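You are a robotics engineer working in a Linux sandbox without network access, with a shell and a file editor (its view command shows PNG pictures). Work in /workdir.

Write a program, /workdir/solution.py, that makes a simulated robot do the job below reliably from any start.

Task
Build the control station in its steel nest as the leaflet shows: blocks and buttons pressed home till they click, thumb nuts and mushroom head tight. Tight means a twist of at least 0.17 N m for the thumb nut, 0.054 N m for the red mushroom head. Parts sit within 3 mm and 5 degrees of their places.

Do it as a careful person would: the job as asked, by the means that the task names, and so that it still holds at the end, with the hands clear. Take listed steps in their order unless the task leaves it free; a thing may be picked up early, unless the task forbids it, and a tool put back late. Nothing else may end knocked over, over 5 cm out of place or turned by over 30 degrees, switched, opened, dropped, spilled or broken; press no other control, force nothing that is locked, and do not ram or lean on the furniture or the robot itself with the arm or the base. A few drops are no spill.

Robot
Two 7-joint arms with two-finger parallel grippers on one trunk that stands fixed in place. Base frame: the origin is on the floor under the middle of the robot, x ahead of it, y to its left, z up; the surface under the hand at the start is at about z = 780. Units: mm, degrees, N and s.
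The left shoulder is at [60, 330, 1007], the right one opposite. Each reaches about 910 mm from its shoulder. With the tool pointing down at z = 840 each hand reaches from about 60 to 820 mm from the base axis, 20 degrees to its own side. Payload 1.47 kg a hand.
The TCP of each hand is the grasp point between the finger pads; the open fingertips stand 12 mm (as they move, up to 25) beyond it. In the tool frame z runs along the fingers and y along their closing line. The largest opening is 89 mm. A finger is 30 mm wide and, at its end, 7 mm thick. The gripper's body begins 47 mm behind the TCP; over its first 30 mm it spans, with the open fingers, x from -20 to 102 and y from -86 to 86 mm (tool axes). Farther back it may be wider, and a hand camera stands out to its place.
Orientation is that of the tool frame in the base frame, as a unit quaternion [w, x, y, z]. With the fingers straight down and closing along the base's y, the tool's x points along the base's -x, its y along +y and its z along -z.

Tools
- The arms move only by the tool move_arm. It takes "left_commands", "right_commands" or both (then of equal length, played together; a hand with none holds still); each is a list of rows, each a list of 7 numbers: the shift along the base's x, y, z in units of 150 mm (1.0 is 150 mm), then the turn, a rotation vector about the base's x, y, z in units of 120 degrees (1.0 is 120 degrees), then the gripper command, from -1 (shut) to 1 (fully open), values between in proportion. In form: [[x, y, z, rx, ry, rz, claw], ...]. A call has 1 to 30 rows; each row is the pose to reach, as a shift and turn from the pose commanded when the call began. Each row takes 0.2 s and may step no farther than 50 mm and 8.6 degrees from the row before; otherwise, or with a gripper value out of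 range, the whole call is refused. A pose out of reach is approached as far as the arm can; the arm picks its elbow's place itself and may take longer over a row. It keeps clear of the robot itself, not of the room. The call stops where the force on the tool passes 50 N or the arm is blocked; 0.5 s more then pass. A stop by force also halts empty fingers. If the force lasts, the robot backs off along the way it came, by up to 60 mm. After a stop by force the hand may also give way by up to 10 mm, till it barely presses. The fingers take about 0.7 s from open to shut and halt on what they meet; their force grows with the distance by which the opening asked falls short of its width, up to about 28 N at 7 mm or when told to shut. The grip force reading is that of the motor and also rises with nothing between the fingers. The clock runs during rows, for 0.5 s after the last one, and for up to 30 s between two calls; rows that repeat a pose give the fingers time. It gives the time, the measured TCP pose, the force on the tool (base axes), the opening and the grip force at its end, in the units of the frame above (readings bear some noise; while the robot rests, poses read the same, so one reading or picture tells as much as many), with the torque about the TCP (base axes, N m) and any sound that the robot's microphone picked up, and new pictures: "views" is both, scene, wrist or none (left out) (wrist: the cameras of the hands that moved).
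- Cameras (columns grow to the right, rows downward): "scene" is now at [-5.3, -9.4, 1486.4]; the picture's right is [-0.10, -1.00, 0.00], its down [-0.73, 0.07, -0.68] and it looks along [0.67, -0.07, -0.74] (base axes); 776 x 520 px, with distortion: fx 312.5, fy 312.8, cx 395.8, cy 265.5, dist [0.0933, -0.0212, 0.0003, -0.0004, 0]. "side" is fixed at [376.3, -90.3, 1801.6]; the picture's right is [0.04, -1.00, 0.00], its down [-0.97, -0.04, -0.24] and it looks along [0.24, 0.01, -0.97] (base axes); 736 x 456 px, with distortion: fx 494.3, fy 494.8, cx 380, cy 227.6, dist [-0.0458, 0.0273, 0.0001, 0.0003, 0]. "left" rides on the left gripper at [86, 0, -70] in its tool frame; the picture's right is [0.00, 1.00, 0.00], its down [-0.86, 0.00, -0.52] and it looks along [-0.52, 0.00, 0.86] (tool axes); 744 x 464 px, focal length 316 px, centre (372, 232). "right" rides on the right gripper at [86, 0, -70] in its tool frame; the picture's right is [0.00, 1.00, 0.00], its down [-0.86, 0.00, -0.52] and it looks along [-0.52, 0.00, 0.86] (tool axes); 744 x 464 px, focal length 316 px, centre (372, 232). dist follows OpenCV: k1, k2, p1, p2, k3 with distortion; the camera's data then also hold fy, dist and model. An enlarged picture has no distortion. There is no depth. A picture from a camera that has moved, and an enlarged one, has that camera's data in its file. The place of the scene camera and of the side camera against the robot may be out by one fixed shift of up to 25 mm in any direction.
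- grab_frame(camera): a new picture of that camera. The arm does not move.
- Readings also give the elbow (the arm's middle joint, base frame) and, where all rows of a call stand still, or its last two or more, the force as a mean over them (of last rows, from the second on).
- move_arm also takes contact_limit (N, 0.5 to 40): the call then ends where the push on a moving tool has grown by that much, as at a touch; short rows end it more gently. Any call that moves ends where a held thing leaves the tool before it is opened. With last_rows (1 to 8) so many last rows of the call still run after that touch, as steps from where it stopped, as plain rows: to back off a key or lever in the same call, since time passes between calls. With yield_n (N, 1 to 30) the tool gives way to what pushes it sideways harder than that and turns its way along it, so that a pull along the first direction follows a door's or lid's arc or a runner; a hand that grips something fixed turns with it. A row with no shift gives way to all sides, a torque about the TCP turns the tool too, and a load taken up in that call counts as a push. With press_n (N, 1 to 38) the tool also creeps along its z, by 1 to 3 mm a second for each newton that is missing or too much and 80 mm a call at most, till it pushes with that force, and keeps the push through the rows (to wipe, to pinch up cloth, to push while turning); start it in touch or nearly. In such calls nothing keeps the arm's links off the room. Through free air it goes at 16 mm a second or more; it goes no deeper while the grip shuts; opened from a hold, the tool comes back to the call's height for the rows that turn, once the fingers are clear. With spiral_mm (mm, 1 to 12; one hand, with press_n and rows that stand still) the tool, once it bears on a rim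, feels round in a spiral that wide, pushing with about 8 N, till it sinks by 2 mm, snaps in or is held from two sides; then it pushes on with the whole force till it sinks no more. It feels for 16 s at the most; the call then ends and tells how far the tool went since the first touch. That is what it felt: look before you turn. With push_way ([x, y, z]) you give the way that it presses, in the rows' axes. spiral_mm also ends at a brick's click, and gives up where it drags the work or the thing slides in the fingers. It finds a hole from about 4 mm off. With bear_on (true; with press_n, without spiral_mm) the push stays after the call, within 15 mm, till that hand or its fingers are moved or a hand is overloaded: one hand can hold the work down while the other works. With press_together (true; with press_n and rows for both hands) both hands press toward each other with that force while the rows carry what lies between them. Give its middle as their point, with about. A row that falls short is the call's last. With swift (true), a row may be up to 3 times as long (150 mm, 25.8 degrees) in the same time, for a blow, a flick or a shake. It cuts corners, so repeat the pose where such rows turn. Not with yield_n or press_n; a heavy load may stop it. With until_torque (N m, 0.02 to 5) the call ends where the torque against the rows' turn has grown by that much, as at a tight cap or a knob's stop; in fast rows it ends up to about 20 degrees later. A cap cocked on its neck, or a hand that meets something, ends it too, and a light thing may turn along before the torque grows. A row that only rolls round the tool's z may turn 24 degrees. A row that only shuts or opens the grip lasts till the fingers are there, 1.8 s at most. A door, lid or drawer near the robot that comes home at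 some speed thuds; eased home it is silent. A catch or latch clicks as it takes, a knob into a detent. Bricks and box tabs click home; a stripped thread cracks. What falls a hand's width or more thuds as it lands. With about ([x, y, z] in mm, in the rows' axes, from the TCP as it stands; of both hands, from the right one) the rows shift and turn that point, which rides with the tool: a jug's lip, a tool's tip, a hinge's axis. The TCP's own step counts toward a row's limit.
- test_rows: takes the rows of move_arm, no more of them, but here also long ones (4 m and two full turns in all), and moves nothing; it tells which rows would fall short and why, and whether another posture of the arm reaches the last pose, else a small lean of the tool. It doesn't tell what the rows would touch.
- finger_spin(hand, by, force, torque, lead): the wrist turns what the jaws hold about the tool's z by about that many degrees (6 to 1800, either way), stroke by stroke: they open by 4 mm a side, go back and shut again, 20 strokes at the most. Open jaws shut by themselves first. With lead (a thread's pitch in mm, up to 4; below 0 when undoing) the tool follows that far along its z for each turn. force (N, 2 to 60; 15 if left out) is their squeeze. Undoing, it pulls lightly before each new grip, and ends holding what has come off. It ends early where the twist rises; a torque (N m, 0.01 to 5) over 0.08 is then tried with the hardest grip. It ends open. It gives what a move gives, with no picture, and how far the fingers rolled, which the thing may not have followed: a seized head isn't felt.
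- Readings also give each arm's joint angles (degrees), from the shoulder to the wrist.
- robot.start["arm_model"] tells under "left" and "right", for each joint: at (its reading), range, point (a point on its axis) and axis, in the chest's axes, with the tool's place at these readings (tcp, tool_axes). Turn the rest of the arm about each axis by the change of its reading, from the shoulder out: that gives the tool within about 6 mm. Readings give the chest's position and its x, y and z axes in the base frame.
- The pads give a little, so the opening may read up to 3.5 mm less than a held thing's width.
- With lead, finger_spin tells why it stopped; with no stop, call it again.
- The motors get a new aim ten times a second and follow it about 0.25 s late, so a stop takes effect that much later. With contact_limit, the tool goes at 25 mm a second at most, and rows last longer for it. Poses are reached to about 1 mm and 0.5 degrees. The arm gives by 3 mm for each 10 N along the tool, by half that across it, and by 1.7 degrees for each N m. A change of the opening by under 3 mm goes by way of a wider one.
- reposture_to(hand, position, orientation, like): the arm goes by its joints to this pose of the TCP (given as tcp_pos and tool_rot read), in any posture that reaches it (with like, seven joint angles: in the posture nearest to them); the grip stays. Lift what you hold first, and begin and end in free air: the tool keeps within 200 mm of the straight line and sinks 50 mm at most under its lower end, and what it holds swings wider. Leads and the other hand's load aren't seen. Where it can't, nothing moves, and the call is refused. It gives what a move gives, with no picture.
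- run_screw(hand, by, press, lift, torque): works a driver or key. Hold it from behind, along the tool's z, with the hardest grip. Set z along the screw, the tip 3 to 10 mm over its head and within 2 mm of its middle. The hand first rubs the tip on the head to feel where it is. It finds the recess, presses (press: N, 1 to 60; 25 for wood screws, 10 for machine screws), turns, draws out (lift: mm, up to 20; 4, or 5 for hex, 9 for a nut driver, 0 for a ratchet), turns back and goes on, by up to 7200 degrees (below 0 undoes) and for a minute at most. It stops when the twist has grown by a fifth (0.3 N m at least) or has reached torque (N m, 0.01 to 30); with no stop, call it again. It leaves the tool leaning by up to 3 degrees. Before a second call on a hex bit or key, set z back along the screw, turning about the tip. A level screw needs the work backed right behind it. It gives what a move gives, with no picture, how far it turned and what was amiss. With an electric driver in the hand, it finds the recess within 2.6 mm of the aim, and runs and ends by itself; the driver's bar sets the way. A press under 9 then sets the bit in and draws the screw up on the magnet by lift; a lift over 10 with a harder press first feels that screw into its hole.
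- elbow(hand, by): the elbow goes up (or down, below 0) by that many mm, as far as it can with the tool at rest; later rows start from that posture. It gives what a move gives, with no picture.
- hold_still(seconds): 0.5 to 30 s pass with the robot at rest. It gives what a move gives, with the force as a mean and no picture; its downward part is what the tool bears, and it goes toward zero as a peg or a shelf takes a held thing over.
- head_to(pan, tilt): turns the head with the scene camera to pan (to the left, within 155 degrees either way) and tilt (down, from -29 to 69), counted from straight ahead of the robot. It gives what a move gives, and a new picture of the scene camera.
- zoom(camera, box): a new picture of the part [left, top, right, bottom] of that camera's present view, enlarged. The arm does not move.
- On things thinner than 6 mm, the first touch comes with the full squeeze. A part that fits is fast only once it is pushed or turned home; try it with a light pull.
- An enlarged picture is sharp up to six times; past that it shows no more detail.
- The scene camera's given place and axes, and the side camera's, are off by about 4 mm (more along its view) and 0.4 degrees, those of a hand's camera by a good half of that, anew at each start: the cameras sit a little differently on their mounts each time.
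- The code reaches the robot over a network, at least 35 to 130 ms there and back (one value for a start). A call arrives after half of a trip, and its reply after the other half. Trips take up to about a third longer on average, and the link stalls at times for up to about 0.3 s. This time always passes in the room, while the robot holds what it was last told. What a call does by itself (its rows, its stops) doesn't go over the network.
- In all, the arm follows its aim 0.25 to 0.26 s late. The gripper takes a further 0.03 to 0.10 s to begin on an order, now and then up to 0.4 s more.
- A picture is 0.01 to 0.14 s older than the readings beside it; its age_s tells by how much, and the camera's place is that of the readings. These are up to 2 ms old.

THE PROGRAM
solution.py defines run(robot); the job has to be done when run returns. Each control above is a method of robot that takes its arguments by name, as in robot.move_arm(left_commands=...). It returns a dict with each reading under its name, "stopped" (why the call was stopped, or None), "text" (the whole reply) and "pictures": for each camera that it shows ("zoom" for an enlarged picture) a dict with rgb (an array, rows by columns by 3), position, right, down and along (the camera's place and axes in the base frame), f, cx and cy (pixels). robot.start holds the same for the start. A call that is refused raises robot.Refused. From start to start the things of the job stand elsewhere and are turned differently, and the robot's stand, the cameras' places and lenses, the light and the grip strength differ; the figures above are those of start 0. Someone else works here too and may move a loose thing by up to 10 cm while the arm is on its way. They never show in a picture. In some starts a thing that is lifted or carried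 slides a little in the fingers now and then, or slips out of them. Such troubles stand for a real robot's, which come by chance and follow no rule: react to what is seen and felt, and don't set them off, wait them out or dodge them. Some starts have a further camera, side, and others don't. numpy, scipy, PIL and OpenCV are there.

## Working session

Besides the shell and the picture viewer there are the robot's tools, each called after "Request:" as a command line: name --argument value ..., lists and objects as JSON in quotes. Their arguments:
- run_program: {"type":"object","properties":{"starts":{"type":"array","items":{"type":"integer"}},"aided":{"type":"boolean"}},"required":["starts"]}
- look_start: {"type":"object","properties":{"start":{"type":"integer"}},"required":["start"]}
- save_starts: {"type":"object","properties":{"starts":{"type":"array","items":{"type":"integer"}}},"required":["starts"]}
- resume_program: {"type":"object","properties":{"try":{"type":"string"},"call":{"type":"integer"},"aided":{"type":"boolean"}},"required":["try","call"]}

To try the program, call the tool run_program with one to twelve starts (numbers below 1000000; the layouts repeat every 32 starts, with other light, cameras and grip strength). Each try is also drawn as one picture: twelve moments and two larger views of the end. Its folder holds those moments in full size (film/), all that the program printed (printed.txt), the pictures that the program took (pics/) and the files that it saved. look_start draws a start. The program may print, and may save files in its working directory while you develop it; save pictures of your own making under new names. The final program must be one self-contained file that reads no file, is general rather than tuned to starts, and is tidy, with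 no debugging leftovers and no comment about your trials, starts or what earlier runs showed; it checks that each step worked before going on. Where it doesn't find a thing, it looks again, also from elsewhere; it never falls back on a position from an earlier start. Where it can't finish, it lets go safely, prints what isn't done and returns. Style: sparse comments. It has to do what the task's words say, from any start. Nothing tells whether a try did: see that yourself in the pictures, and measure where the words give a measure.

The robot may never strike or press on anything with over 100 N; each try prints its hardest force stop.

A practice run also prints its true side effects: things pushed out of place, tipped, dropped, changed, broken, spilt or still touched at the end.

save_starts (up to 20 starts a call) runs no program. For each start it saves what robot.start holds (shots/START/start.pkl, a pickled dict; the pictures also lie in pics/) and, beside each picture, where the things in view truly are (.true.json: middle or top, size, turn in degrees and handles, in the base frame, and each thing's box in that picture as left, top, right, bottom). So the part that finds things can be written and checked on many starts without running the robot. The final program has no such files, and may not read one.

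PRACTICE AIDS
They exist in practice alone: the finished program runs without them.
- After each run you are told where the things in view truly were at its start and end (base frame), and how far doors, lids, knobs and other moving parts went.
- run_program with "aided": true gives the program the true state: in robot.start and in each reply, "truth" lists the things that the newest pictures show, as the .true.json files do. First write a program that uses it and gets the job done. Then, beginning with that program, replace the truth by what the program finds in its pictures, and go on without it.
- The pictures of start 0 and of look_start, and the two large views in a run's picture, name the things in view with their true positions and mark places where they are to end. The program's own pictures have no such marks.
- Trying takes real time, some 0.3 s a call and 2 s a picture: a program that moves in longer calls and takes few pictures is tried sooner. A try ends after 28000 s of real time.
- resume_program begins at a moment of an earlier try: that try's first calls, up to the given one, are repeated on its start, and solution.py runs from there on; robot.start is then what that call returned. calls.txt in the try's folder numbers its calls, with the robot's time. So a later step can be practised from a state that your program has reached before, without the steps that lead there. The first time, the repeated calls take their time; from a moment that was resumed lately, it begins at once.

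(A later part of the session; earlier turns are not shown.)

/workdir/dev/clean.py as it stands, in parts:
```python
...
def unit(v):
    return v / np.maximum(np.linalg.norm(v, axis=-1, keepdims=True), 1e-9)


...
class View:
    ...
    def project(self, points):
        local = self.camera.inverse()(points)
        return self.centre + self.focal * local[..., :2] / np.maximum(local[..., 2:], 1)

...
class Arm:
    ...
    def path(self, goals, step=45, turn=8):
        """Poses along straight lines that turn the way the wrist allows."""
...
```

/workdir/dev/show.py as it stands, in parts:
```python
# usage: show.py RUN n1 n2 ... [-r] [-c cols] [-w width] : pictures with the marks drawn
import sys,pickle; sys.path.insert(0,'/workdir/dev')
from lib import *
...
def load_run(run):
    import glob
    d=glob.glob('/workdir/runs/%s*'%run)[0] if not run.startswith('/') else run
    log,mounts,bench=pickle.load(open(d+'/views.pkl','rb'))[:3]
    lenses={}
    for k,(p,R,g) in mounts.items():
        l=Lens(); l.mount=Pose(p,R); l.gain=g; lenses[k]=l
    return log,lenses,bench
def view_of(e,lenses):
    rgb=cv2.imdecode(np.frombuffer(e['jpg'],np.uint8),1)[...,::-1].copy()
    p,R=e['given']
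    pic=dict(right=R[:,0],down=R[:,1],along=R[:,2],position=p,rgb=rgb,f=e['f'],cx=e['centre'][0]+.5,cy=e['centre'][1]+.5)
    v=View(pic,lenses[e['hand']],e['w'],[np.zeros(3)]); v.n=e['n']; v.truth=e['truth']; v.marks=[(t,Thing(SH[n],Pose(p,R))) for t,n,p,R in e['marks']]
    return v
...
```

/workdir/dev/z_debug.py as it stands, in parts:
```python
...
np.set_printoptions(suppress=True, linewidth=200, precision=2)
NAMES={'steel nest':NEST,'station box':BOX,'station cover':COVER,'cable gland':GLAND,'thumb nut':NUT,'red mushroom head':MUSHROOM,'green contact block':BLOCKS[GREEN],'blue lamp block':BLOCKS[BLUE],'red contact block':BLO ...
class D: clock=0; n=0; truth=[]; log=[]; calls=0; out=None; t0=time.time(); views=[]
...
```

View /workdir/runs/013_start1/film.png

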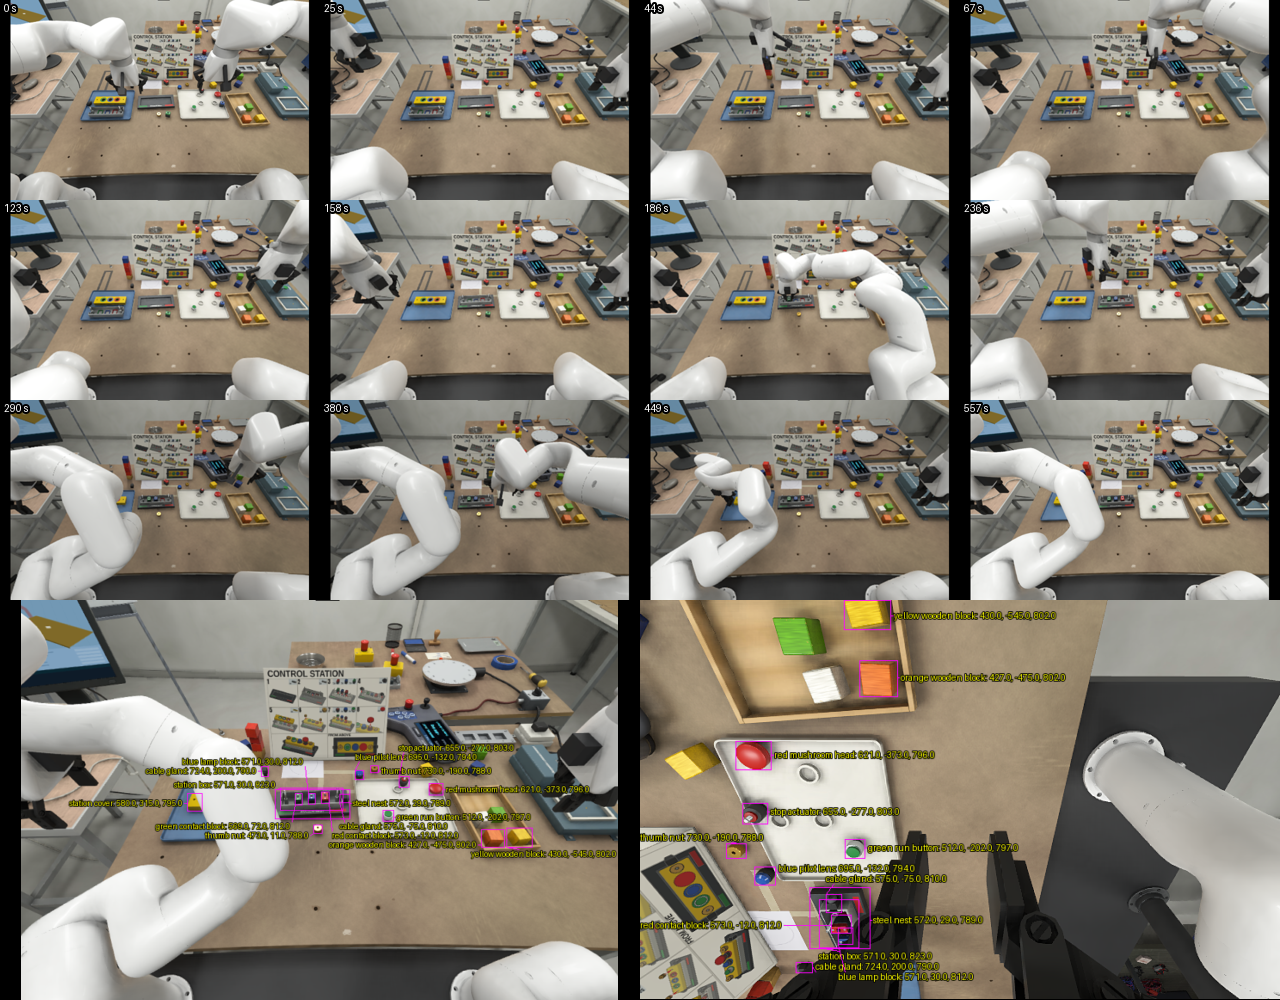

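```bash
cd /workdir; grep "MOVE OFF\|>" runs/013_start1/log.txt | cut -c1-200 | sed -n '1,200p' | awk -F'c' '{print}' | sed -n '8,60p'
```

```text
[ 185 c109]   press 15 [-0.5  0.3  2.6] -> [0.4 1.1 1.4] F [-2.5 -3.5 13.8] w 20.0
[ 188 c111]   MOVE OFF right [ -1.    -0.15 -10.1 ] [571.5   72.05 880.  ] [22.6, 43.0, 23.3, 74.5, -17.2, 65.8, 44.7]
[ 212 c128]    > move_arm ['heard: snap']
[ 212 c128]   press 3 [ 0.2  0.3 10.1] -> [0.6 0.2 1.3] F [-1.  -1.9  2.7] w 20.2
[ 214 c129]   press 15 [0.6 0.2 1.3] -> [0.9 0.2 1.2] F [-4.3 -4.5 14.5] w 20.2
[ 217 c131]   MOVE OFF right [-0.55  0.05 -9.45] [571.15  29.95 881.15] [19.2, 36.9, 21.5, 83.6, -14.6, 62.1, 41.5]
[ 404 c256]   MOVE OFF right [-2.25  1.31 -1.49] [740.25 -46.91 874.89] [12.4, 45.1, 12.7, 75.2, -2.4, 40.3, -20.2]
[ 407 c258]   MOVE OFF right [ 2.33 -0.69 -1.23] [740.37 -47.61 865.13] [11.2, 46.5, 13.7, 74.8, -1.8, 39.1, -22.6]
[ 424 c271]   press 3 [ 0.4  0.1 10.4] -> [0.3 0.8 1.7] F [0.  1.4 2. ] w 19.9
[ 426 c272]    > move_arm ['heard: snap']
[ 426 c272]   press 15 [0.3 0.8 1.7] -> [0.4 0.3 0.6] F [-5.5 -4.6 14.5] w 19.9
[ 430 c274]   MOVE OFF right [-0.15  0.6  -8.5 ] [563.05 -12.7  880.9 ] [43.0, 19.6, -9.0, 115.0, -19.4, 28.1, 48.1]
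[ 437 c277]    > move_arm ['heard: thud']
[ 462 c293]   press 3 [-0.5 -0.1 22.6] -> [ 0.1 -0.1 20.7] F [-0.2  0.5  2.8] w 19.9
[ 471 c300]   press 3 [-0.2  0.1 22.7] -> [-0.1  0.  20.7] F [ 0.2 -0.6  3. ] w 19.9
[ 476 c303]   press 3 [ 1.4  0.4 22.3] -> [ 2.   0.6 20.7] F [-0.1 -0.6  4. ] w 19.9
[ 484 c309]   press 3 [ 0.1  0.5 22.6] -> [ 0.4  0.7 20.8] F [-0.9  0.1  2.8] w 19.9
[ 489 c312]   press 3 [-0.7  0.5 22.2] -> [-0.6  0.3 20.5] F [-1.1  0.2  2.6] w 19.9
[ 497 c318]   press 3 [-0.9  0.  22.5] -> [-0.6 -0.3 20.6] F [-0.9  0.   4. ] w 19.9
[ 505 c324]   press 3 [-0.3 -0.9 22. ] -> [-0.3 -0.7  9.2] F [ 1.1 -0.7 -0.9] w 19.9
[ 507 c325]   press 8 [-0.3 -0.7  9.2] -> [ 0.2 -1.2 -0.1] F [ 0.  -0.1  6.9] w 19.9
[ 510 c327]   MOVE OFF left [-0.6   0.9  -5.95] [576.   -88.2  884.75] [-104.2, -75.8, 91.3, 64.5, 77.0, 94.6, -77.0]
[ 517 c332]   MOVE OFF left [-0.94 -2.3  -0.42] [ 562.34  439.1  1030.62] [-133.8, -71.4, 65.4, 92.5, 68.8, 112.5, 77.6]
```

```bash
cd /workdir; grep -v "MOVE OFF\|inhand\|moved\|off seat" runs/013_start11/log.txt | cut -c1-170 | sed -n '2,200p' | grep -v "load\|base\|settle"; echo; grep -v "MOVE OFF\|inhand\|moved\|off seat" runs/013_start3/log.txt | cut -c1-150 | sed -n '2,400p' | grep -v "base\|settle\|roll 290\|feel F" | awk 'NR<18 || /gland|cover|button|TROUBLE|search|press 3|roll/' | head -120
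```

```text
[  88 c70]    found housing tray 0.78 [558. 414. 780.] err xy [ 0.  -0.9] foot -0.3 yaw -0.0 tilt 0.1/0
[  88 c70] height 779.93 missing ['gland'] clutter 6249 [(array([-0.56,  0.12,  0.8 ]), array([-0.16, -0.15,  0.09])), (array([-1.87, -0.2 ,  2.7 ]), array([ 0.01, -0.11,
[  88 c70]    nest 0.85 True [434. 126. 780.] 66 err xy [ 0.2 -0.7] foot -0.1 yaw 0.3 tilt 0.0/0
[  88 c70]    button tray 0.91 True [ 558. -156.  780.] -90 err xy [ 0.3 -0.7] foot -0.2 yaw -0.0 tilt 0.1/0
[  88 c70]    housing tray 0.78 True [558. 414. 780.] 90 err xy [ 0.  -0.9] foot -0.3 yaw -0.0 tilt 0.1/0
[  88 c70]    cover 0.71 False [580. 414. 784.] -90 err xy [ 0.2 -0.6] foot -1.3 yaw 0.0 tilt 1.2/0
[  88 c70]    box 0.67 False [490. 414. 783.] -90 err xy [ 0.3 -0.5] foot -1.1 yaw -0.0 tilt 0.3/0
[  88 c70]    thumb nut 0.86 True [600. 220. 780.] 0 err xy [-0.6 -1.2] foot -0.1 yaw 0.0 tilt 0.0/0
[  88 c70]    green contact block 0.86 True [ 509. -110.  784.] 161 err xy [ 0.3 -0.8] foot -0.1 yaw 0.4 tilt 0.0/0
[  88 c70]    mushroom head 0.86 True [ 465. -186.  784.] 0 err xy [ 0.1 -0.6] foot -0.1 yaw 0.0 tilt 0.0/0
[  88 c70]    thumb nut 0.85 True [648. 151. 780.] 0 err xy [-0.5 -0.9] foot -0.1 yaw 0.0 tilt 0.0/0
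[  88 c70]    stop actuator 0.77 True [585.  58. 780.] 0 err xy [-0.3 -1.1] foot -0.1 yaw 0.0 tilt 0.0/0
[  88 c70]    pilot lens 0.71 True [663.  35. 780.] 1 err xy [ 0.7 -0.6] foot -0.1 yaw 0.0 tilt 0.0/0
[  88 c70]    blue lamp block 0.69 True [640. -91. 784.] 111 err xy [ 0.5 -0.6] foot -0.1 yaw -1.2 tilt 0.0/0
[  88 c70]    red contact block 0.79 True [660.  95. 780.] 36 err xy [ 0.7 -1.1] foot -0.1 yaw 0.0 tilt 0.0/0
[  88 c70]    run button 0.67 True [ 558. -241.  784.] 0 err xy [ 0.5 -0.8] foot -0.0 yaw 0.0 tilt 0.0/0
[  88 c70]    gland 0.73 False [653. 407. 784.] 2 err xy [ 0.1 -0.2] foot -0.2 yaw 0.1 tilt 0.7/0
[  88 c70] PLAN box [490. 414. 783.] direct left cost 1.1 w 56 op 72 [ 0.  0. 13.] lean 0 real 365
[ 125 c74]   confirm #31 box sc 0.62 [490.2 414.5 783.7] err xy [ 0.2 -0.6] foot -0.4 yaw -0.0 tilt 0.0/0
[ 130 c76]   feel False [ 1.1 -0.2 -0.6] j [-70.9, 16.7, 60.0, 133.4, -23.0, 40.6, 95.8] posture [369.  79.]
[ 149 c89]   press 3 [ 0.5  0.2 11.1] -> [ 1.1 -0.2  5.4] F [-2.5  1.   3.3] w 56.0
[ 160 c99]   press 3 [-0.6 -0.1 11.3] -> [-0.   0.1  2.6] F [-0.6 -0.1 -0.7] w 56.0
[ 162 c100]   press 8 [-0.   0.1  2.6] -> [ 0.7 -0.2 -1.3] F [-1.9  2.7  7.2] w 56.0
[ 165 c103]   verify #37 box sc 0.62 [434.5 126.  789.2] err xy [0.5 0.2] foot -1.1 yaw 0.3 tilt 0.2/0
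[ 165 c103] PLAN green contact block [ 509. -110.  784.] direct left cost 0.8 w 20 op 27 [ 0.  0. 16.] lean 0 real 445
[ 169 c105]   confirm #38 green contact block sc 0.90 [ 508.9 -109.3  783.9] err xy [-0.1 -0.3] foot -0.1 yaw -0.0 tilt 0.0/0
[ 173 c107]   feel False [ 0.2 -0.8  2.8] j [15.5, 46.9, 40.5, 83.2, -32.3, 62.1, -46.9] posture [558. -65.]
[ 188 c119]   press 3 [-0.2  0.3 11. ] -> [-0.1 -0.1  1.8] F [ 0.4  1.3 -0.7] w 19.9
[ 190 c120]    > move_arm ['heard: snap']
[ 190 c120]   press 15 [-0.1 -0.1  1.8] -> [0.5 0.1 0.6] F [-5.8  2.3 16.5] w 19.9
[ 193 c123]   verify #42 green contact block sc 0.86 [417.1  87.8 793.4] err xy [ 0.1 -0.2] foot -0.7 yaw 0.9 tilt 0.2/0
[ 193 c123] PLAN blue lamp block [640. -91. 784.] direct right cost 1.6 w 20 op 27 [ 0.  0. 16.] lean 0 real 485
[ 201 c126]   confirm #43 blue lamp block sc 0.88 [639.8 -90.2 783.9] err xy [-0.2 -0.2] foot -0.1 yaw -0.5 tilt 0.0/0
[ 205 c128]    > move_arm ["stopped in row 8 (right hand): the force on the tool changed by as much as was asked; the commanded pose now lies on the row's line, as far al
[ 205 c128]   feel True [-3.  -6.3 15.6] j [-6.3, 43.3, 38.4, 85.7, -29.0, 61.0, 17.1] posture [551.  -0.]
[ 205 c128] TROUBLE something is in the way of the fingers
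[ 218 c139] search () {} 6s views [44, 47] missing []
[ 218 c139]    found blue lamp block 0.62 [640. -90. 784.] err xy [ 0.4 -0. ] foot -0.0 yaw 0.4 tilt 0.0/0
[ 218 c139]    found gland 0.52 [736.  34. 780.] err xy [-6.7 -5.8] foot -0.1 yaw -180.0 tilt 0.0/0
[ 218 c139] PLAN blue lamp block [640. -90. 784.] direct right cost 1.7 w 20 op 27 [ 0.  6. 16.] lean 0 real 523
[ 229 c141]   confirm #48 blue lamp block sc 0.88 [640.1 -89.8 783.9] err xy [0.1 0.2] foot -0.1 yaw 0.6 tilt 0.0/0
[ 234 c143]   feel False [-0.4  2.   0.6] j [-5.9, 44.8, 38.5, 86.0, -30.4, 59.8, 18.7] posture [550.  -1.]
[ 247 c155]   press 3 [-0.3 -0.1 10.7] -> [-0.3 -0.3  3.8] F [-0.8  0.3 -0.5] w 20.1
[ 250 c156]    > move_arm ['heard: snap']
[ 250 c156]   press 15 [-0.3 -0.3  3.8] -> [0.2 1.2 0.6] F [-4.1 -4.4 15.3] w 20.1
[ 253 c159]   verify #52 blue lamp block sc 0.75 [434.3 127.  793.3] err xy [-0.7  0.1] foot -0.8 yaw 0.5 tilt 0.2/0
[ 253 c159] PLAN red contact block [660.  95. 780.] direct left cost 1.2 w 20 op 27 [ 0.  0. 16.] lean 0 real 576
[ 260 c162] TROUBLE it is no longer where it was
[ 260 c162]   confirm #53 red contact block sc 0.79 [659.7  94.9 779.9] err xy [34.7  9.9] foot -0.1 yaw 1.0 tilt 0.0/0
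[ 276 c174] search () {} 2s views [54, 57] missing []
[ 276 c174]    found red contact block 0.78 [625.  85. 780.] err xy [0.2 0.1] foot -0.0 yaw 0.3 tilt 0.0/0
[ 276 c174] PLAN red contact block [625.  85. 780.] direct left cost 1.2 w 20 op 27 [ 0.  0. 16.] lean 0 real 611
[ 282 c176]   confirm #58 red contact block sc 0.90 [625.   85.2 779.9] err xy [-0.   0.2] foot -0.1 yaw 0.5 tilt 0.0/0
[ 286 c178]   feel False [ 0.6 -0.1 -0.1] j [-0.9, 41.9, 31.7, 88.2, -24.6, 57.2, -16.8] posture [545. -31.]
[ 299 c190]   press 3 [1.1 0.4 9.7] -> [0.9 0.3 2.1] F [-0.4  0.   0.9] w 20.1
[ 301 c191]    > move_arm ['heard: snap']
[ 301 c191]   press 15 [0.9 0.3 2.1] -> [ 0.8 -0.   0.9] F [-5.4  0.6 14.1] w 20.1
[ 305 c194]   verify #62 red contact block sc 0.84 [450.9 165.9 793.2] err xy [-0.1 -0.1] foot -0.8 yaw 0.5 tilt 0.2/0
[ 305 c194] PLAN gland [737.  34. 780.] direct left cost 6.8 w 20 op 32 [ 9.   0.  11.5] lean 22 real 659
[ 315 c196] TROUBLE it is no longer where it was
[ 315 c196]   confirm #63 gland sc 0.32 [736.6  34.2 779.9] err xy [-6.4 -5.8] foot -0.1 yaw -178.2 tilt 0.0/0
[ 318 c198] TROUBLE no hand can get hold of it
[ 318 c198] TROUBLE no hand can get hold of it
[ 318 c198] TROUBLE no hand can get hold of it
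[ 318 c198] TROUBLE no hand can get hold of it
[ 318 c198] TROUBLE no hand can get hold of it
[ 318 c198] TROUBLE no hand can get hold of it
[ 318 c198] TROUBLE no hand can get hold of it
[ 318 c198] TROUBLE no hand can get hold of it
[ 318 c198] TROUBLE no hand can get hold of it
[ 318 c198] TROUBLE too many tries
[ 351 c199] END real 747

[  84 c70] height 779.84 missing [] clutter 5993 [(array([ 0.23,  1.32, -4.31]), array([-0.03, -0.01, -0.2 ])), (array([-4.89,  0.76, -0.81]), array([
[  84 c70]    button tray 0.88 True [ 558. -155.  780.] -90 err xy [ 0.3 -0.4] foot -0.2 yaw -0.0 tilt 0.1/0
[  84 c70]    nest 0.82 True [575. 133. 780.] -94 err xy [0.4 0. ] foot -0.2 yaw 0.1 tilt 0.0/0
[  84 c70]    housing tray 0.80 True [558. 414. 780.] 90 err xy [ 0.1 -0.7] foot -0.5 yaw 0.1 tilt 0.1/0
[  84 c70]    cover 0.69 True [719. 202. 780.] 92 err xy [ 0.5 -0.5] foot -0.2 yaw 0.1 tilt 0.0/0
[  84 c70]    box 0.68 True [518. 435. 784.] 105 err xy [ 0.2 -0.4] foot -0.4 yaw 0.6 tilt 0.1/0
[  84 c70]    mushroom head 0.87 True [ 494. -168.  784.] 0 err xy [ 0.4 -0.2] foot -0.2 yaw 0.0 tilt 0.0/0
[  84 c70]    green contact block 0.79 True [516. -45. 784.] 15 err xy [ 0.4 -0.2] foot -0.1 yaw -0.5 tilt 0.0/0
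[  84 c70]    thumb nut 0.82 True [ 732. -105.  780.] 0 err xy [0. 0.] foot -0.2 yaw 0.0 tilt 0.0/0
[  84 c70]    thumb nut 0.88 True [447. 190. 780.] 0 err xy [-0.2 -0.8] foot -0.2 yaw 0.0 tilt 0.0/0
[  84 c70]    blue lamp block 0.73 True [ 464. -263.  784.] 64 err xy [ 0.2 -0.3] foot -0.1 yaw 0.2 tilt 0.0/0
[  84 c70]    gland 0.80 True [641. 300. 784.] -164 err xy [ 1.  -0.7] foot -0.2 yaw -0.6 tilt 0.0/0
[  84 c70]    gland 0.80 True [412. 425. 780.] -149 err xy [-0.6  0.2] foot -0.2 yaw -0.2 tilt 0.0/0
[  84 c70]    red contact block 0.74 True [478.  46. 780.] 141 err xy [ 0.3 -0.8] foot -0.1 yaw 0.0 tilt 0.0/0
[  84 c70]    stop actuator 0.66 True [ 609. -176.  784.] 0 err xy [ 0.5 -0.3] foot -0.2 yaw 0.0 tilt 0.0/0
[  84 c70]    pilot lens 0.65 True [716.  -7. 780.] 0 err xy [ 1.2 -0.7] foot -0.1 yaw 0.0 tilt 0.0/0
[  84 c70]    run button 0.55 True [ 662. -107.  784.] 0 err xy [ 0.5 -0.3] foot -0.2 yaw 0.0 tilt 0.0/0
[ 145 c89]   press 3 [ 0.3  0.5 10.7] -> [-0.2 -0.3  3. ] F [ 0.3  1.1 -0.9] w 55.9
[ 172 c109]   press 3 [ 0.8  0.1 10.1] -> [ 0.3 -0.   1.4] F [ 0.2 -0.4  0.7] w 19.9
[ 204 c130]   press 3 [ 0.8 -0.4 10.3] -> [0.2 0.7 0.6] F [-1.3 -0.7  2.1] w 20.0
[ 230 c150]   press 3 [0.5 0.3 9.9] -> [0.5 0.2 1.3] F [-1.5  0.5  3.7] w 20.3
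[ 235 c154] PLAN gland [412. 425. 780.] direct left cost 0.8 w 20 op 32 [12.  0.  6.] lean 0 real 533
[ 242 c157]   confirm #51 gland sc 0.91 [412.6 424.9 779.8] err xy [-0.4 -0.1] foot -0.2 yaw -0.2 tilt 0.0/0
[ 246 c161]   load #52 gland sc 0.91 [413. 424. 780.] err xy [0. 0.] foot 0.0 yaw -0.3 tilt 0.0/0
[ 253 c164]   load #53 gland sc 0.90 [568.8  28.2 861.4] err xy [-0.2 -0.7] foot 0.3 yaw 0.4 tilt 0.0/0
[ 258 c170]   load #54 gland sc 0.75 [568.4  30.4 822.8] err xy [0.4 0.3] foot 0.7 yaw 0.5 tilt 0.0/0
[ 265 c175]   press 3 [-0.5 -0.5 22.9] -> [-0.2 -0.1  8.1] F [ 0.  -0.2 -0.8] w 20.1
[ 270 c179]   verify #55 gland sc 0.77 [568.7  28.8 799.6] err xy [-0.3 -0.2] foot 0.6 yaw 0.1 tilt 0.0/3
[ 270 c179] PLAN gland [641. 300. 784.] direct left cost 4.0 w 20 op 32 [12.  0. 15.] lean 0 real 591
[ 274 c181]   confirm #56 gland sc 0.88 [640.5 300.6 783.8] err xy [ 0.5 -0.4] foot -0.2 yaw 0.1 tilt 0.0/0
[ 279 c185]   load #57 gland sc 0.90 [640.5 300.2 784.2] err xy [-0.5 -0.8] foot 0.2 yaw 0.1 tilt 0.0/0
[ 286 c188]   load #58 gland sc 0.90 [582.1 237.9 861.2] err xy [ 0. -0.] foot 0.1 yaw 0.4 tilt 0.0/0
[ 291 c194]   load #59 gland sc 0.79 [582.9 237.7 823.2] err xy [-0.1 -0.2] foot 0.2 yaw 0.3 tilt 0.0/0
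[ 294 c195]   press 3 [ 0.1  0.1 23.7] -> [-0.2  0.3 11.4] F [ 0.1 -0.2  0.4] w 19.9
[ 299 c199]   verify #60 gland sc 0.81 [583.  237.6 799.4] err xy [0.  0.7] foot 0.4 yaw 0.1 tilt 0.1/3
[ 299 c199] PLAN cover [719. 202. 780.] direct left cost 1.2 w 56 op 72 [20.  0.  6.] lean 0 real 629
[ 304 c202]   confirm #61 cover sc 0.85 [719.2 202.1 779.9] err xy [0.2 0.1] foot -0.1 yaw -0.2 tilt 0.0/0
[ 310 c206]   load #62 cover sc 0.72 [719.3 201.4 780.1] err xy [ 0.3 -0.6] foot -0.0 yaw -0.4 tilt 0.0/0
[ 320 c210]   load #63 cover sc 0.79 [504.7 137.3 867.6] err xy [-0.3  0.4] foot -0.7 yaw 0.3 tilt 0.0/0
[ 326 c216]   load #64 cover sc 0.78 [575.7 132.9 839.3] err xy [-0.3 -0. ] foot -0.2 yaw 0.3 tilt 0.0/0
[ 329 c217]   press 3 [ 0.2 -0.2 19.7] -> [-0.3 -0.8  8. ] F [ 0.3 -0.4 -0.9] w 56.0
[ 334 c221]   verify #65 cover sc 0.82 [576.1 132.7 819.4] err xy [0.1 0.7] foot -0.9 yaw 0.2 tilt 0.2/0
[ 359 c237]   press 3 [-0.4  0.3 16.8] -> [0.1 0.9 8.2] F [-0.6  0.  -0.7] w 24.0
[ 456 c292]   roll 2 did 2.4 [579.9 212.2 871.8] T [ 0.03 -0.01  0.03] F [ 0.1 -0.6  0.1] w 24.7
[ 456 c293]   roll 2 did 2.3 [579.9 212.2 871.8] T [0.02 0.04 0.11] F [-0.4 -0.2 -0.1] w 24.7
[ 457 c294]   roll 2 did 2.0 [579.9 212.3 871.8] T [0.05 0.01 0.06] F [ 1.  -0.1  0.1] w 24.7
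[ 458 c295]   roll 2 did 2.4 [579.9 212.3 871.8] T [ 0.03 -0.02  0.11] F [0.2 0.  0.4] w 24.7
[ 459 c296]   roll 2 did 2.4 [580.  212.4 871.8] T [-0.03  0.    0.04] F [ 0.5  0.4 -0.4] w 24.7
[ 460 c297]   roll 2 did 2.1 [580.  212.5 871.8] T [ 0.03 -0.02  0.09] F [-0.1  0.4  0.4] w 24.7
[ 460 c298]   roll 2 did 2.2 [580.  212.5 871.8] T [-0.03  0.02  0.18] F [ 0.2 -1.2 -0.1] w 24.7
[ 461 c299]   roll 2 did 2.6 [579.9 212.5 871.8] T [-0.02  0.03  0.18] F [-0.6 -0.4  0. ] w 24.7
[ 462 c300]   roll 2 did 2.0 [579.9 212.6 871.8] T [-0.03  0.    0.19] F [-0.6  0.9  0.7] w 24.7
[ 463 c301]   roll 2 did 1.7 [579.9 212.6 871.8] T [0.01 0.02 0.23] F [-0.9 -0.1 -0.3] w 24.7
[ 464 c302]   roll 2 did 2.2 [579.9 212.7 871.8] T [ 0.02 -0.02  0.23] F [0.3 0.  0.7] w 24.7
[ 464 c303]   roll 2 did 2.4 [579.8 212.6 871.7] T [-0.05  0.04  0.17] F [-0.6  0.6 -0.4] w 24.7
[ 465 c304]   roll 2 did 2.2 [579.8 212.7 871.7] T [0.02 0.03 0.21] F [-0.7  0.5  0.3] w 24.7
[ 466 c305]   roll 2 did 2.6 [579.7 212.7 871.7] T [0.01 0.02 0.1 ] F [ 0.  -0.9 -0.1] w 24.7
[ 467 c306]   roll 2 did 2.2 [579.7 212.7 871.7] T [0.09 0.02 0.18] F [-1.8  1.   1. ] w 24.7
[ 468 c307]   roll 2 did 2.1 [579.6 212.6 871.7] T [ 0.05 -0.01  0.11] F [-2.7  3.4  0.6] w 24.7
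[ 468 c308]   roll 2 did 2.7 [579.5 212.7 871.6] T [0.05 0.05 0.09] F [-2.1  3.5  0.7] w 24.7
[ 469 c309]   roll 2 did 2.0 [579.2 212.6 871.6] T [ 0.04 -0.02  0.01] F [-0.4  1.9  0.7] w 24.3
[ 470 c310]   roll 2 did 2.5 [579.9 212.7 871.7] T [ 0.01 -0.01  0.02] F [-0.4  1.8  0.2] w 24.3
[ 471 c311]   roll 2 did 2.0 [580.1 212.8 871.6] T [-0.01  0.04  0.08] F [-0.6  2.8 -0.5] w 24.0
[ 472 c312]   roll 2 did 2.4 [580.2 212.8 871.6] T [ 0.03 -0.04  0.17] F [-0.1  0.1 -0.2] w 23.6
[ 472 c313]   roll 2 did 2.0 [580.1 212.9 871.5] T [ 0.1  -0.01  0.23] F [-0.2 -0.6  0.1] w 24.1
[ 473 c314]   roll 2 did 2.2 [580.  212.8 871.8] T [-0.03  0.05  0.31] F [-1.1 -1.3  0.5] w 24.1
[ 498 c333]   press 3 [-0.1  0.4 17.1] -> [-0.3  0.7  7. ] F [ 0.5  2.5 -0.1] w 24.2
[ 597 c389]   roll 2 did 2.0 [569.   52.4 871.9] T [ 0.01 -0.01  0.16] F [ 0.3  0.8 -0.4] w 23.9
[ 598 c390]   roll 2 did 2.3 [568.9  52.4 871.6] T [0.09 0.01 0.13] F [ 0.6  0.2 -1.3] w 23.9
[ 598 c391]   roll 2 did 2.5 [569.   52.4 871.6] T [ 0.01 -0.01  0.24] F [-0.9  1.9 -0.2] w 23.9
[ 599 c392]   roll 2 did 2.0 [569.   52.4 871.6] T [0.04 0.03 0.25] F [-1.4  1.5 -1.2] w 23.9
[ 600 c393]   roll 2 did 2.1 [568.9  52.3 871.6] T [0.01 0.03 0.29] F [-1.6  2.4  0.4] w 23.9
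[ 603 c396] PLAN run button [ 662. -107.  784.] direct right cost 4.8 w 29 op 41 [ 0.  0. 16.] lean 12 real 1086
[ 615 c399]   confirm #78 run button sc 0.80 [ 661.4 -107.3  783.8] err xy [ 0.3 -0.3] foot -0.2 yaw 0.0 tilt 0.0/0
[ 620 c403]   load #79 run button sc 0.63 [ 660.6 -107.7  783.9] err xy [-0.4  0.3] foot -0.1 yaw 0.0 tilt 0.0/0
[ 625 c406] TROUBLE it sits badly in the fingers
[ 625 c406]   load #80 run button sc 0.63 [577.7 174.3 871.9] err xy [-0.3 -0.7] foot -0.1 yaw 0.0 tilt 0.0/0
[ 631 c409]   load #81 run button sc 0.57 [465.8 129.4 831.7] err xy [3.4 0.4] foot -4.3 yaw 0.0 tilt 11.0/0
[ 637 c412] PLAN run button [460. 130. 780.] direct left cost 0.8 w 29 op 41 [ 0.   0.  13.5] lean 0 real 1138
[ 647 c416] TROUBLE it is no longer where it was
[ 647 c416]   confirm #82 run button sc 0.00 [459.9 130.3 779.9] err xy [5.8 0.3] foot -0.2 yaw 0.0 tilt 0.0/0
[ 661 c427] search () {} 0s views [83, 86] missing []
[ 661 c427]    found run button 0.75 [454. 130. 780.] err xy [-0.  -0.2] foot -0.2 yaw 0.0 tilt 0.0/0
[ 661 c427] PLAN run button [454. 130. 780.] direct left cost 0.8 w 29 op 41 [ 0.   0.  13.5] lean 0 real 1176
[ 665 c429]   confirm #87 run button sc 0.49 [453.3 130.2 779.8] err xy [-0.7  0.2] foot -0.2 yaw 0.0 tilt 0.0/0
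[ 670 c433]   load #88 run button sc 0.40 [453.  129.8 779.8] err xy [-1.  -0.2] foot -0.2 yaw 0.0 tilt 0.0/1
[ 674 c436] TROUBLE it sits badly in the fingers
[ 674 c436]   load #89 run button sc 0.40 [578.1 174.  872.1] err xy [0. 1.] foot 0.0 yaw 0.0 tilt 0.0/1
[ 680 c439]   load #90 run button sc 0.31 [460.1 130.4 834.8] err xy [1.1 0.4] foot -0.2 yaw 0.0 tilt 0.0/1
[ 686 c442] PLAN run button [460. 130. 780.] direct left cost 0.8 w 29 op 41 [ 0.   0.  13.5] lean 0 real 1224
[ 690 c445]   confirm #91 run button sc 0.47 [458.8 129.8 779.9] err xy [-0.2 -0.2] foot -0.2 yaw 0.0 tilt 0.0/0
[ 695 c449]   load #92 run button sc 0.40 [458.1 129.8 779.9] err xy [-0.8 -0.2] foot -0.2 yaw 0.0 tilt 0.0/1
[ 699 c452] TROUBLE it sits badly in the fingers
[ 699 c452]   load #93 run button sc 0.40 [578.3 172.9 873.3] err xy [-0.8  1.1] foot 0.2 yaw 0.0 tilt 0.0/1
[ 705 c455]   load #94 run button sc 0.30 [460.2 129.7 835.8] err xy [ 1.2 -0.3] foot -0.3 yaw 0.0 tilt 0.0/0
[ 710 c458] PLAN run button [460. 130. 780.] direct left cost 0.8 w 29 op 41 [ 0.   0.  13.5] lean 0 real 1270
[ 714 c460]   confirm #95 run button sc 0.48 [459.2 130.3 779.8] err xy [ 0.2 -0.7] foot -0.2 yaw 0.0 tilt 0.0/0
[ 719 c464]   load #96 run button sc 0.40 [458.7 130.2 779.7] err xy [-0.3  0.3] foot -0.3 yaw 0.0 tilt 0.0/0
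[ 724 c467] TROUBLE it sits badly in the fingers
[ 724 c467]   load #97 run button sc 0.40 [577.1 173.9 873. ] err xy [0.  0.9] foot -0.0 yaw 0.0 tilt 0.0/0
[ 729 c470]   load #98 run button sc 0.30 [459.7 129.3 834.9] err xy [ 0.7 -0.6] foot -0.2 yaw 0.0 tilt 0.0/0
[ 735 c473] PLAN run button [459. 129. 780.] direct left cost 0.8 w 29 op 41 [ 0.   0.  13.5] lean 0 real 1307
[ 738 c475]   confirm #99 run button sc 0.47 [458.9 129.4 779.9] err xy [-0.2 -0.5] foot -0.2 yaw 0.0 tilt 0.0/0
[ 744 c479]   load #100 run button sc 0.39 [458.7 129.7 779.8] err xy [-0.3 -0.2] foot -0.3 yaw 0.0 tilt 0.0/0
[ 748 c482] TROUBLE it sits badly in the fingers
[ 748 c482]   load #101 run button sc 0.39 [578.  173.8 873.2] err xy [0.  0.9] foot 0.2 yaw 0.0 tilt 0.0/0
[ 753 c485]   load #102 run button sc 0.35 [463.2 130.1 835.6] err xy [1.2 0.1] foot -1.7 yaw 0.0 tilt 13.5/0
[ 759 c488] PLAN run button [459. 129. 780.] direct left cost 0.8 w 29 op 41 [ 0.   0.  13.5] lean 0 real 1341
[ 763 c490] TROUBLE it is no longer where it was
[ 763 c490]   confirm #103 run button sc 0.00 [459.3 129.4 780. ] err xy [6.1 1.4] foot -0.2 yaw 0.0 tilt 0.0/0
[ 776 c501] search () {} 0s views [104, 107] missing []
[ 776 c501]    found run button 0.77 [454. 128. 780.] err xy [ 0.5 -0.4] foot -0.1 yaw 0.0 tilt 0.0/0
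[ 776 c501] PLAN run button [454. 128. 780.] direct left cost 0.8 w 29 op 41 [ 0.   0.  13.5] lean 0 real 1366
[ 781 c503]   confirm #108 run button sc 0.45 [453.2 128.  779.8] err xy [ 0.2 -0. ] foot -0.2 yaw 0.0 tilt 0.0/0
[ 786 c507]   load #109 run button sc 0.39 [452.5 128.1 779.9] err xy [-0.5  0.1] foot -0.1 yaw 0.0 tilt 0.0/0
[ 789 c510] TROUBLE it sits badly in the fingers
[ 789 c510]   load #110 run button sc 0.39 [577.  173.7 873.1] err xy [0.  0.8] foot -0.0 yaw 0.0 tilt 0.0/0
[ 795 c513]   load #111 run button sc 0.30 [460.2 129.8 835.2] err xy [ 1.2 -0.1] foot 0.1 yaw 0.0 tilt 0.0/0
[ 801 c516] PLAN run button [460. 130. 780.] direct left cost 0.8 w 29 op 41 [ 0.   0.  13.5] lean 0 real 1406
[ 804 c518]   confirm #112 run button sc 0.47 [459.  129.4 779.9] err xy [ 0.  -0.5] foot -0.2 yaw 0.0 tilt 0.0/0
```

```bash
cd /workdir; python3 dev/show.py 013_start14 90 93 85 95 -r -c 2 -w 900
```

```text
(no output)
```

View /tmp/m.png

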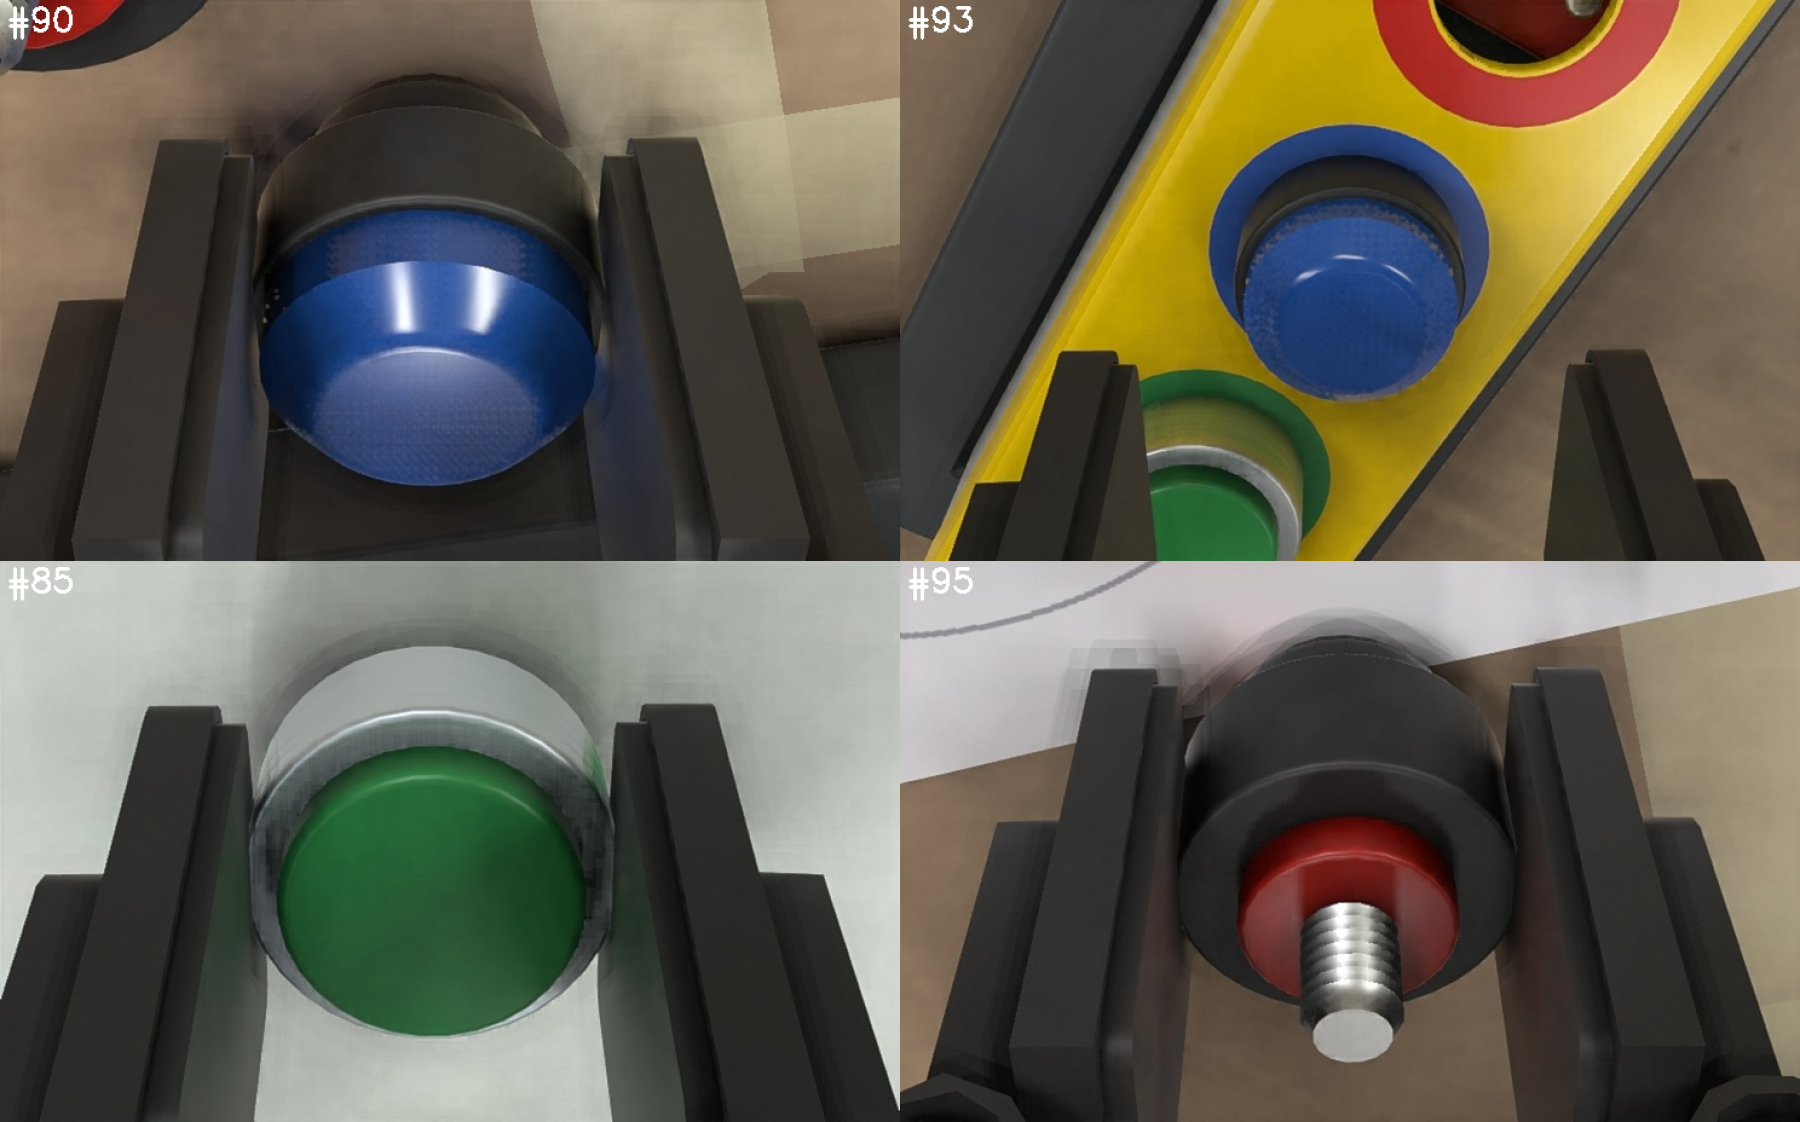

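```bash
cd /workdir; cat > /tmp/r1.py <<'E'
import sys; sys.path.insert(0,'/workdir/dev')
from show import *
from scipy.optimize import least_squares
log,lenses,bench=load_run('013_start14')
def V(n): return view_of(log[n-1],lenses)
def true(v,name):
    return [t for t in v.truth if t['name']==name][0]
k=744/900
# view, foot z, ring -> pixel picks (in the 900 wide picture)
def solve_rings(data,init,fixed={}):
    names=list(init); x0=np.r_[np.ravel([init[n] for n in names]),np.zeros(2*len(data))]
    def res(x):
        out=[]
        for i,(v,c,picks) in enumerate(data):
            cc=c+np.r_[x[2*len(names)+2*i:2*len(names)+2*i+2],0]
            for n,pts in picks.items():
                r,z=x[2*names.index(n):2*names.index(n)+2]
                a=np.linspace(0,2*np.pi,2000); P=v.project(cc+np.c_[r*np.cos(a),r*np.sin(a),z+0*a])
                for p in pts:
                    q=(np.array(p)+.5)*k-.5; j=np.argmin(np.linalg.norm(P-q,axis=1)); t=unit(P[(j+1)%1999]-P[j-1]); d=q-P[j]
                    out.append(d[0]*t[1]-d[1]*t[0])
        out+=list(x[2*len(names):]/0.7)
        out+=list((x[:2*len(names)]-x0[:2*len(names)])/3)
        for n,(r,z) in fixed.items():
            if r: out.append((x[2*names.index(n)]-r)*20)
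            if z is not None: out.append((x[2*names.index(n)+1]-z)*20)
        return np.array(out)
    s=least_squares(res,x0,diff_step=None); print(np.abs(s.fun).max(),s.x[2*len(names):])
    for i,n in enumerate(names): print(' ',n,s.x[2*i:2*i+2])
v=V(90); t=true(v,'blue pilot lens'); print(t); c=np.r_[t['centre'][:2],779.5]
w=V(93); t=true(w,'blue pilot lens'); print(t); c2=np.r_[t['centre'][:2],831.3]
solve_rings([(v,c,dict(stem=[(428,74),(360,88)],cb=[(428,105),(300,138),(560,138)],bb=[(428,211),(300,250),(556,250)],bt=[(428,261),(260,365),(596,365),(330,281),(526,281)],top=[(428,350),(311,420),(545,420)])),
 (w,c2,dict(cb=[(450,155),(380,176),(520,176)],bb=[(450,196)],bt=[(450,401),(343,310),(562,310)],top=[(450,259),(405,273),(495,270)]))],
 dict(stem=(11,0),cb=(14.4,10),bb=(13.4,20),bt=(13.4,24),top=(8.8,28.5)))
E
python3 /tmp/r1.py; python3 dev/show.py 013_start14 99 100 102 108 -r -c 2 -w 900
```

```text
{'name': 'blue pilot lens', 'centre': [647.0, 124.0, 795.0], 'size': [29.0, 29.0, 29.0], 'yaw': 148.0, 'tilt': 0, 'foot_top_z': [780.0, 809.0]}
{'name': 'blue pilot lens', 'centre': [564.0, 129.0, 847.0], 'size': [29.0, 29.0, 29.0], 'yaw': 103.0, 'tilt': 0, 'foot_top_z': [832.0, 861.0]}
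4.845141146560789 [-0.31 -0.45 -0.19 -0.76]
  stem [10.76  3.17]
  cb [14.15 10.28]
  bb [13.   20.99]
  bt [12.99 25.93]
  top [ 8.84 30.17]
```

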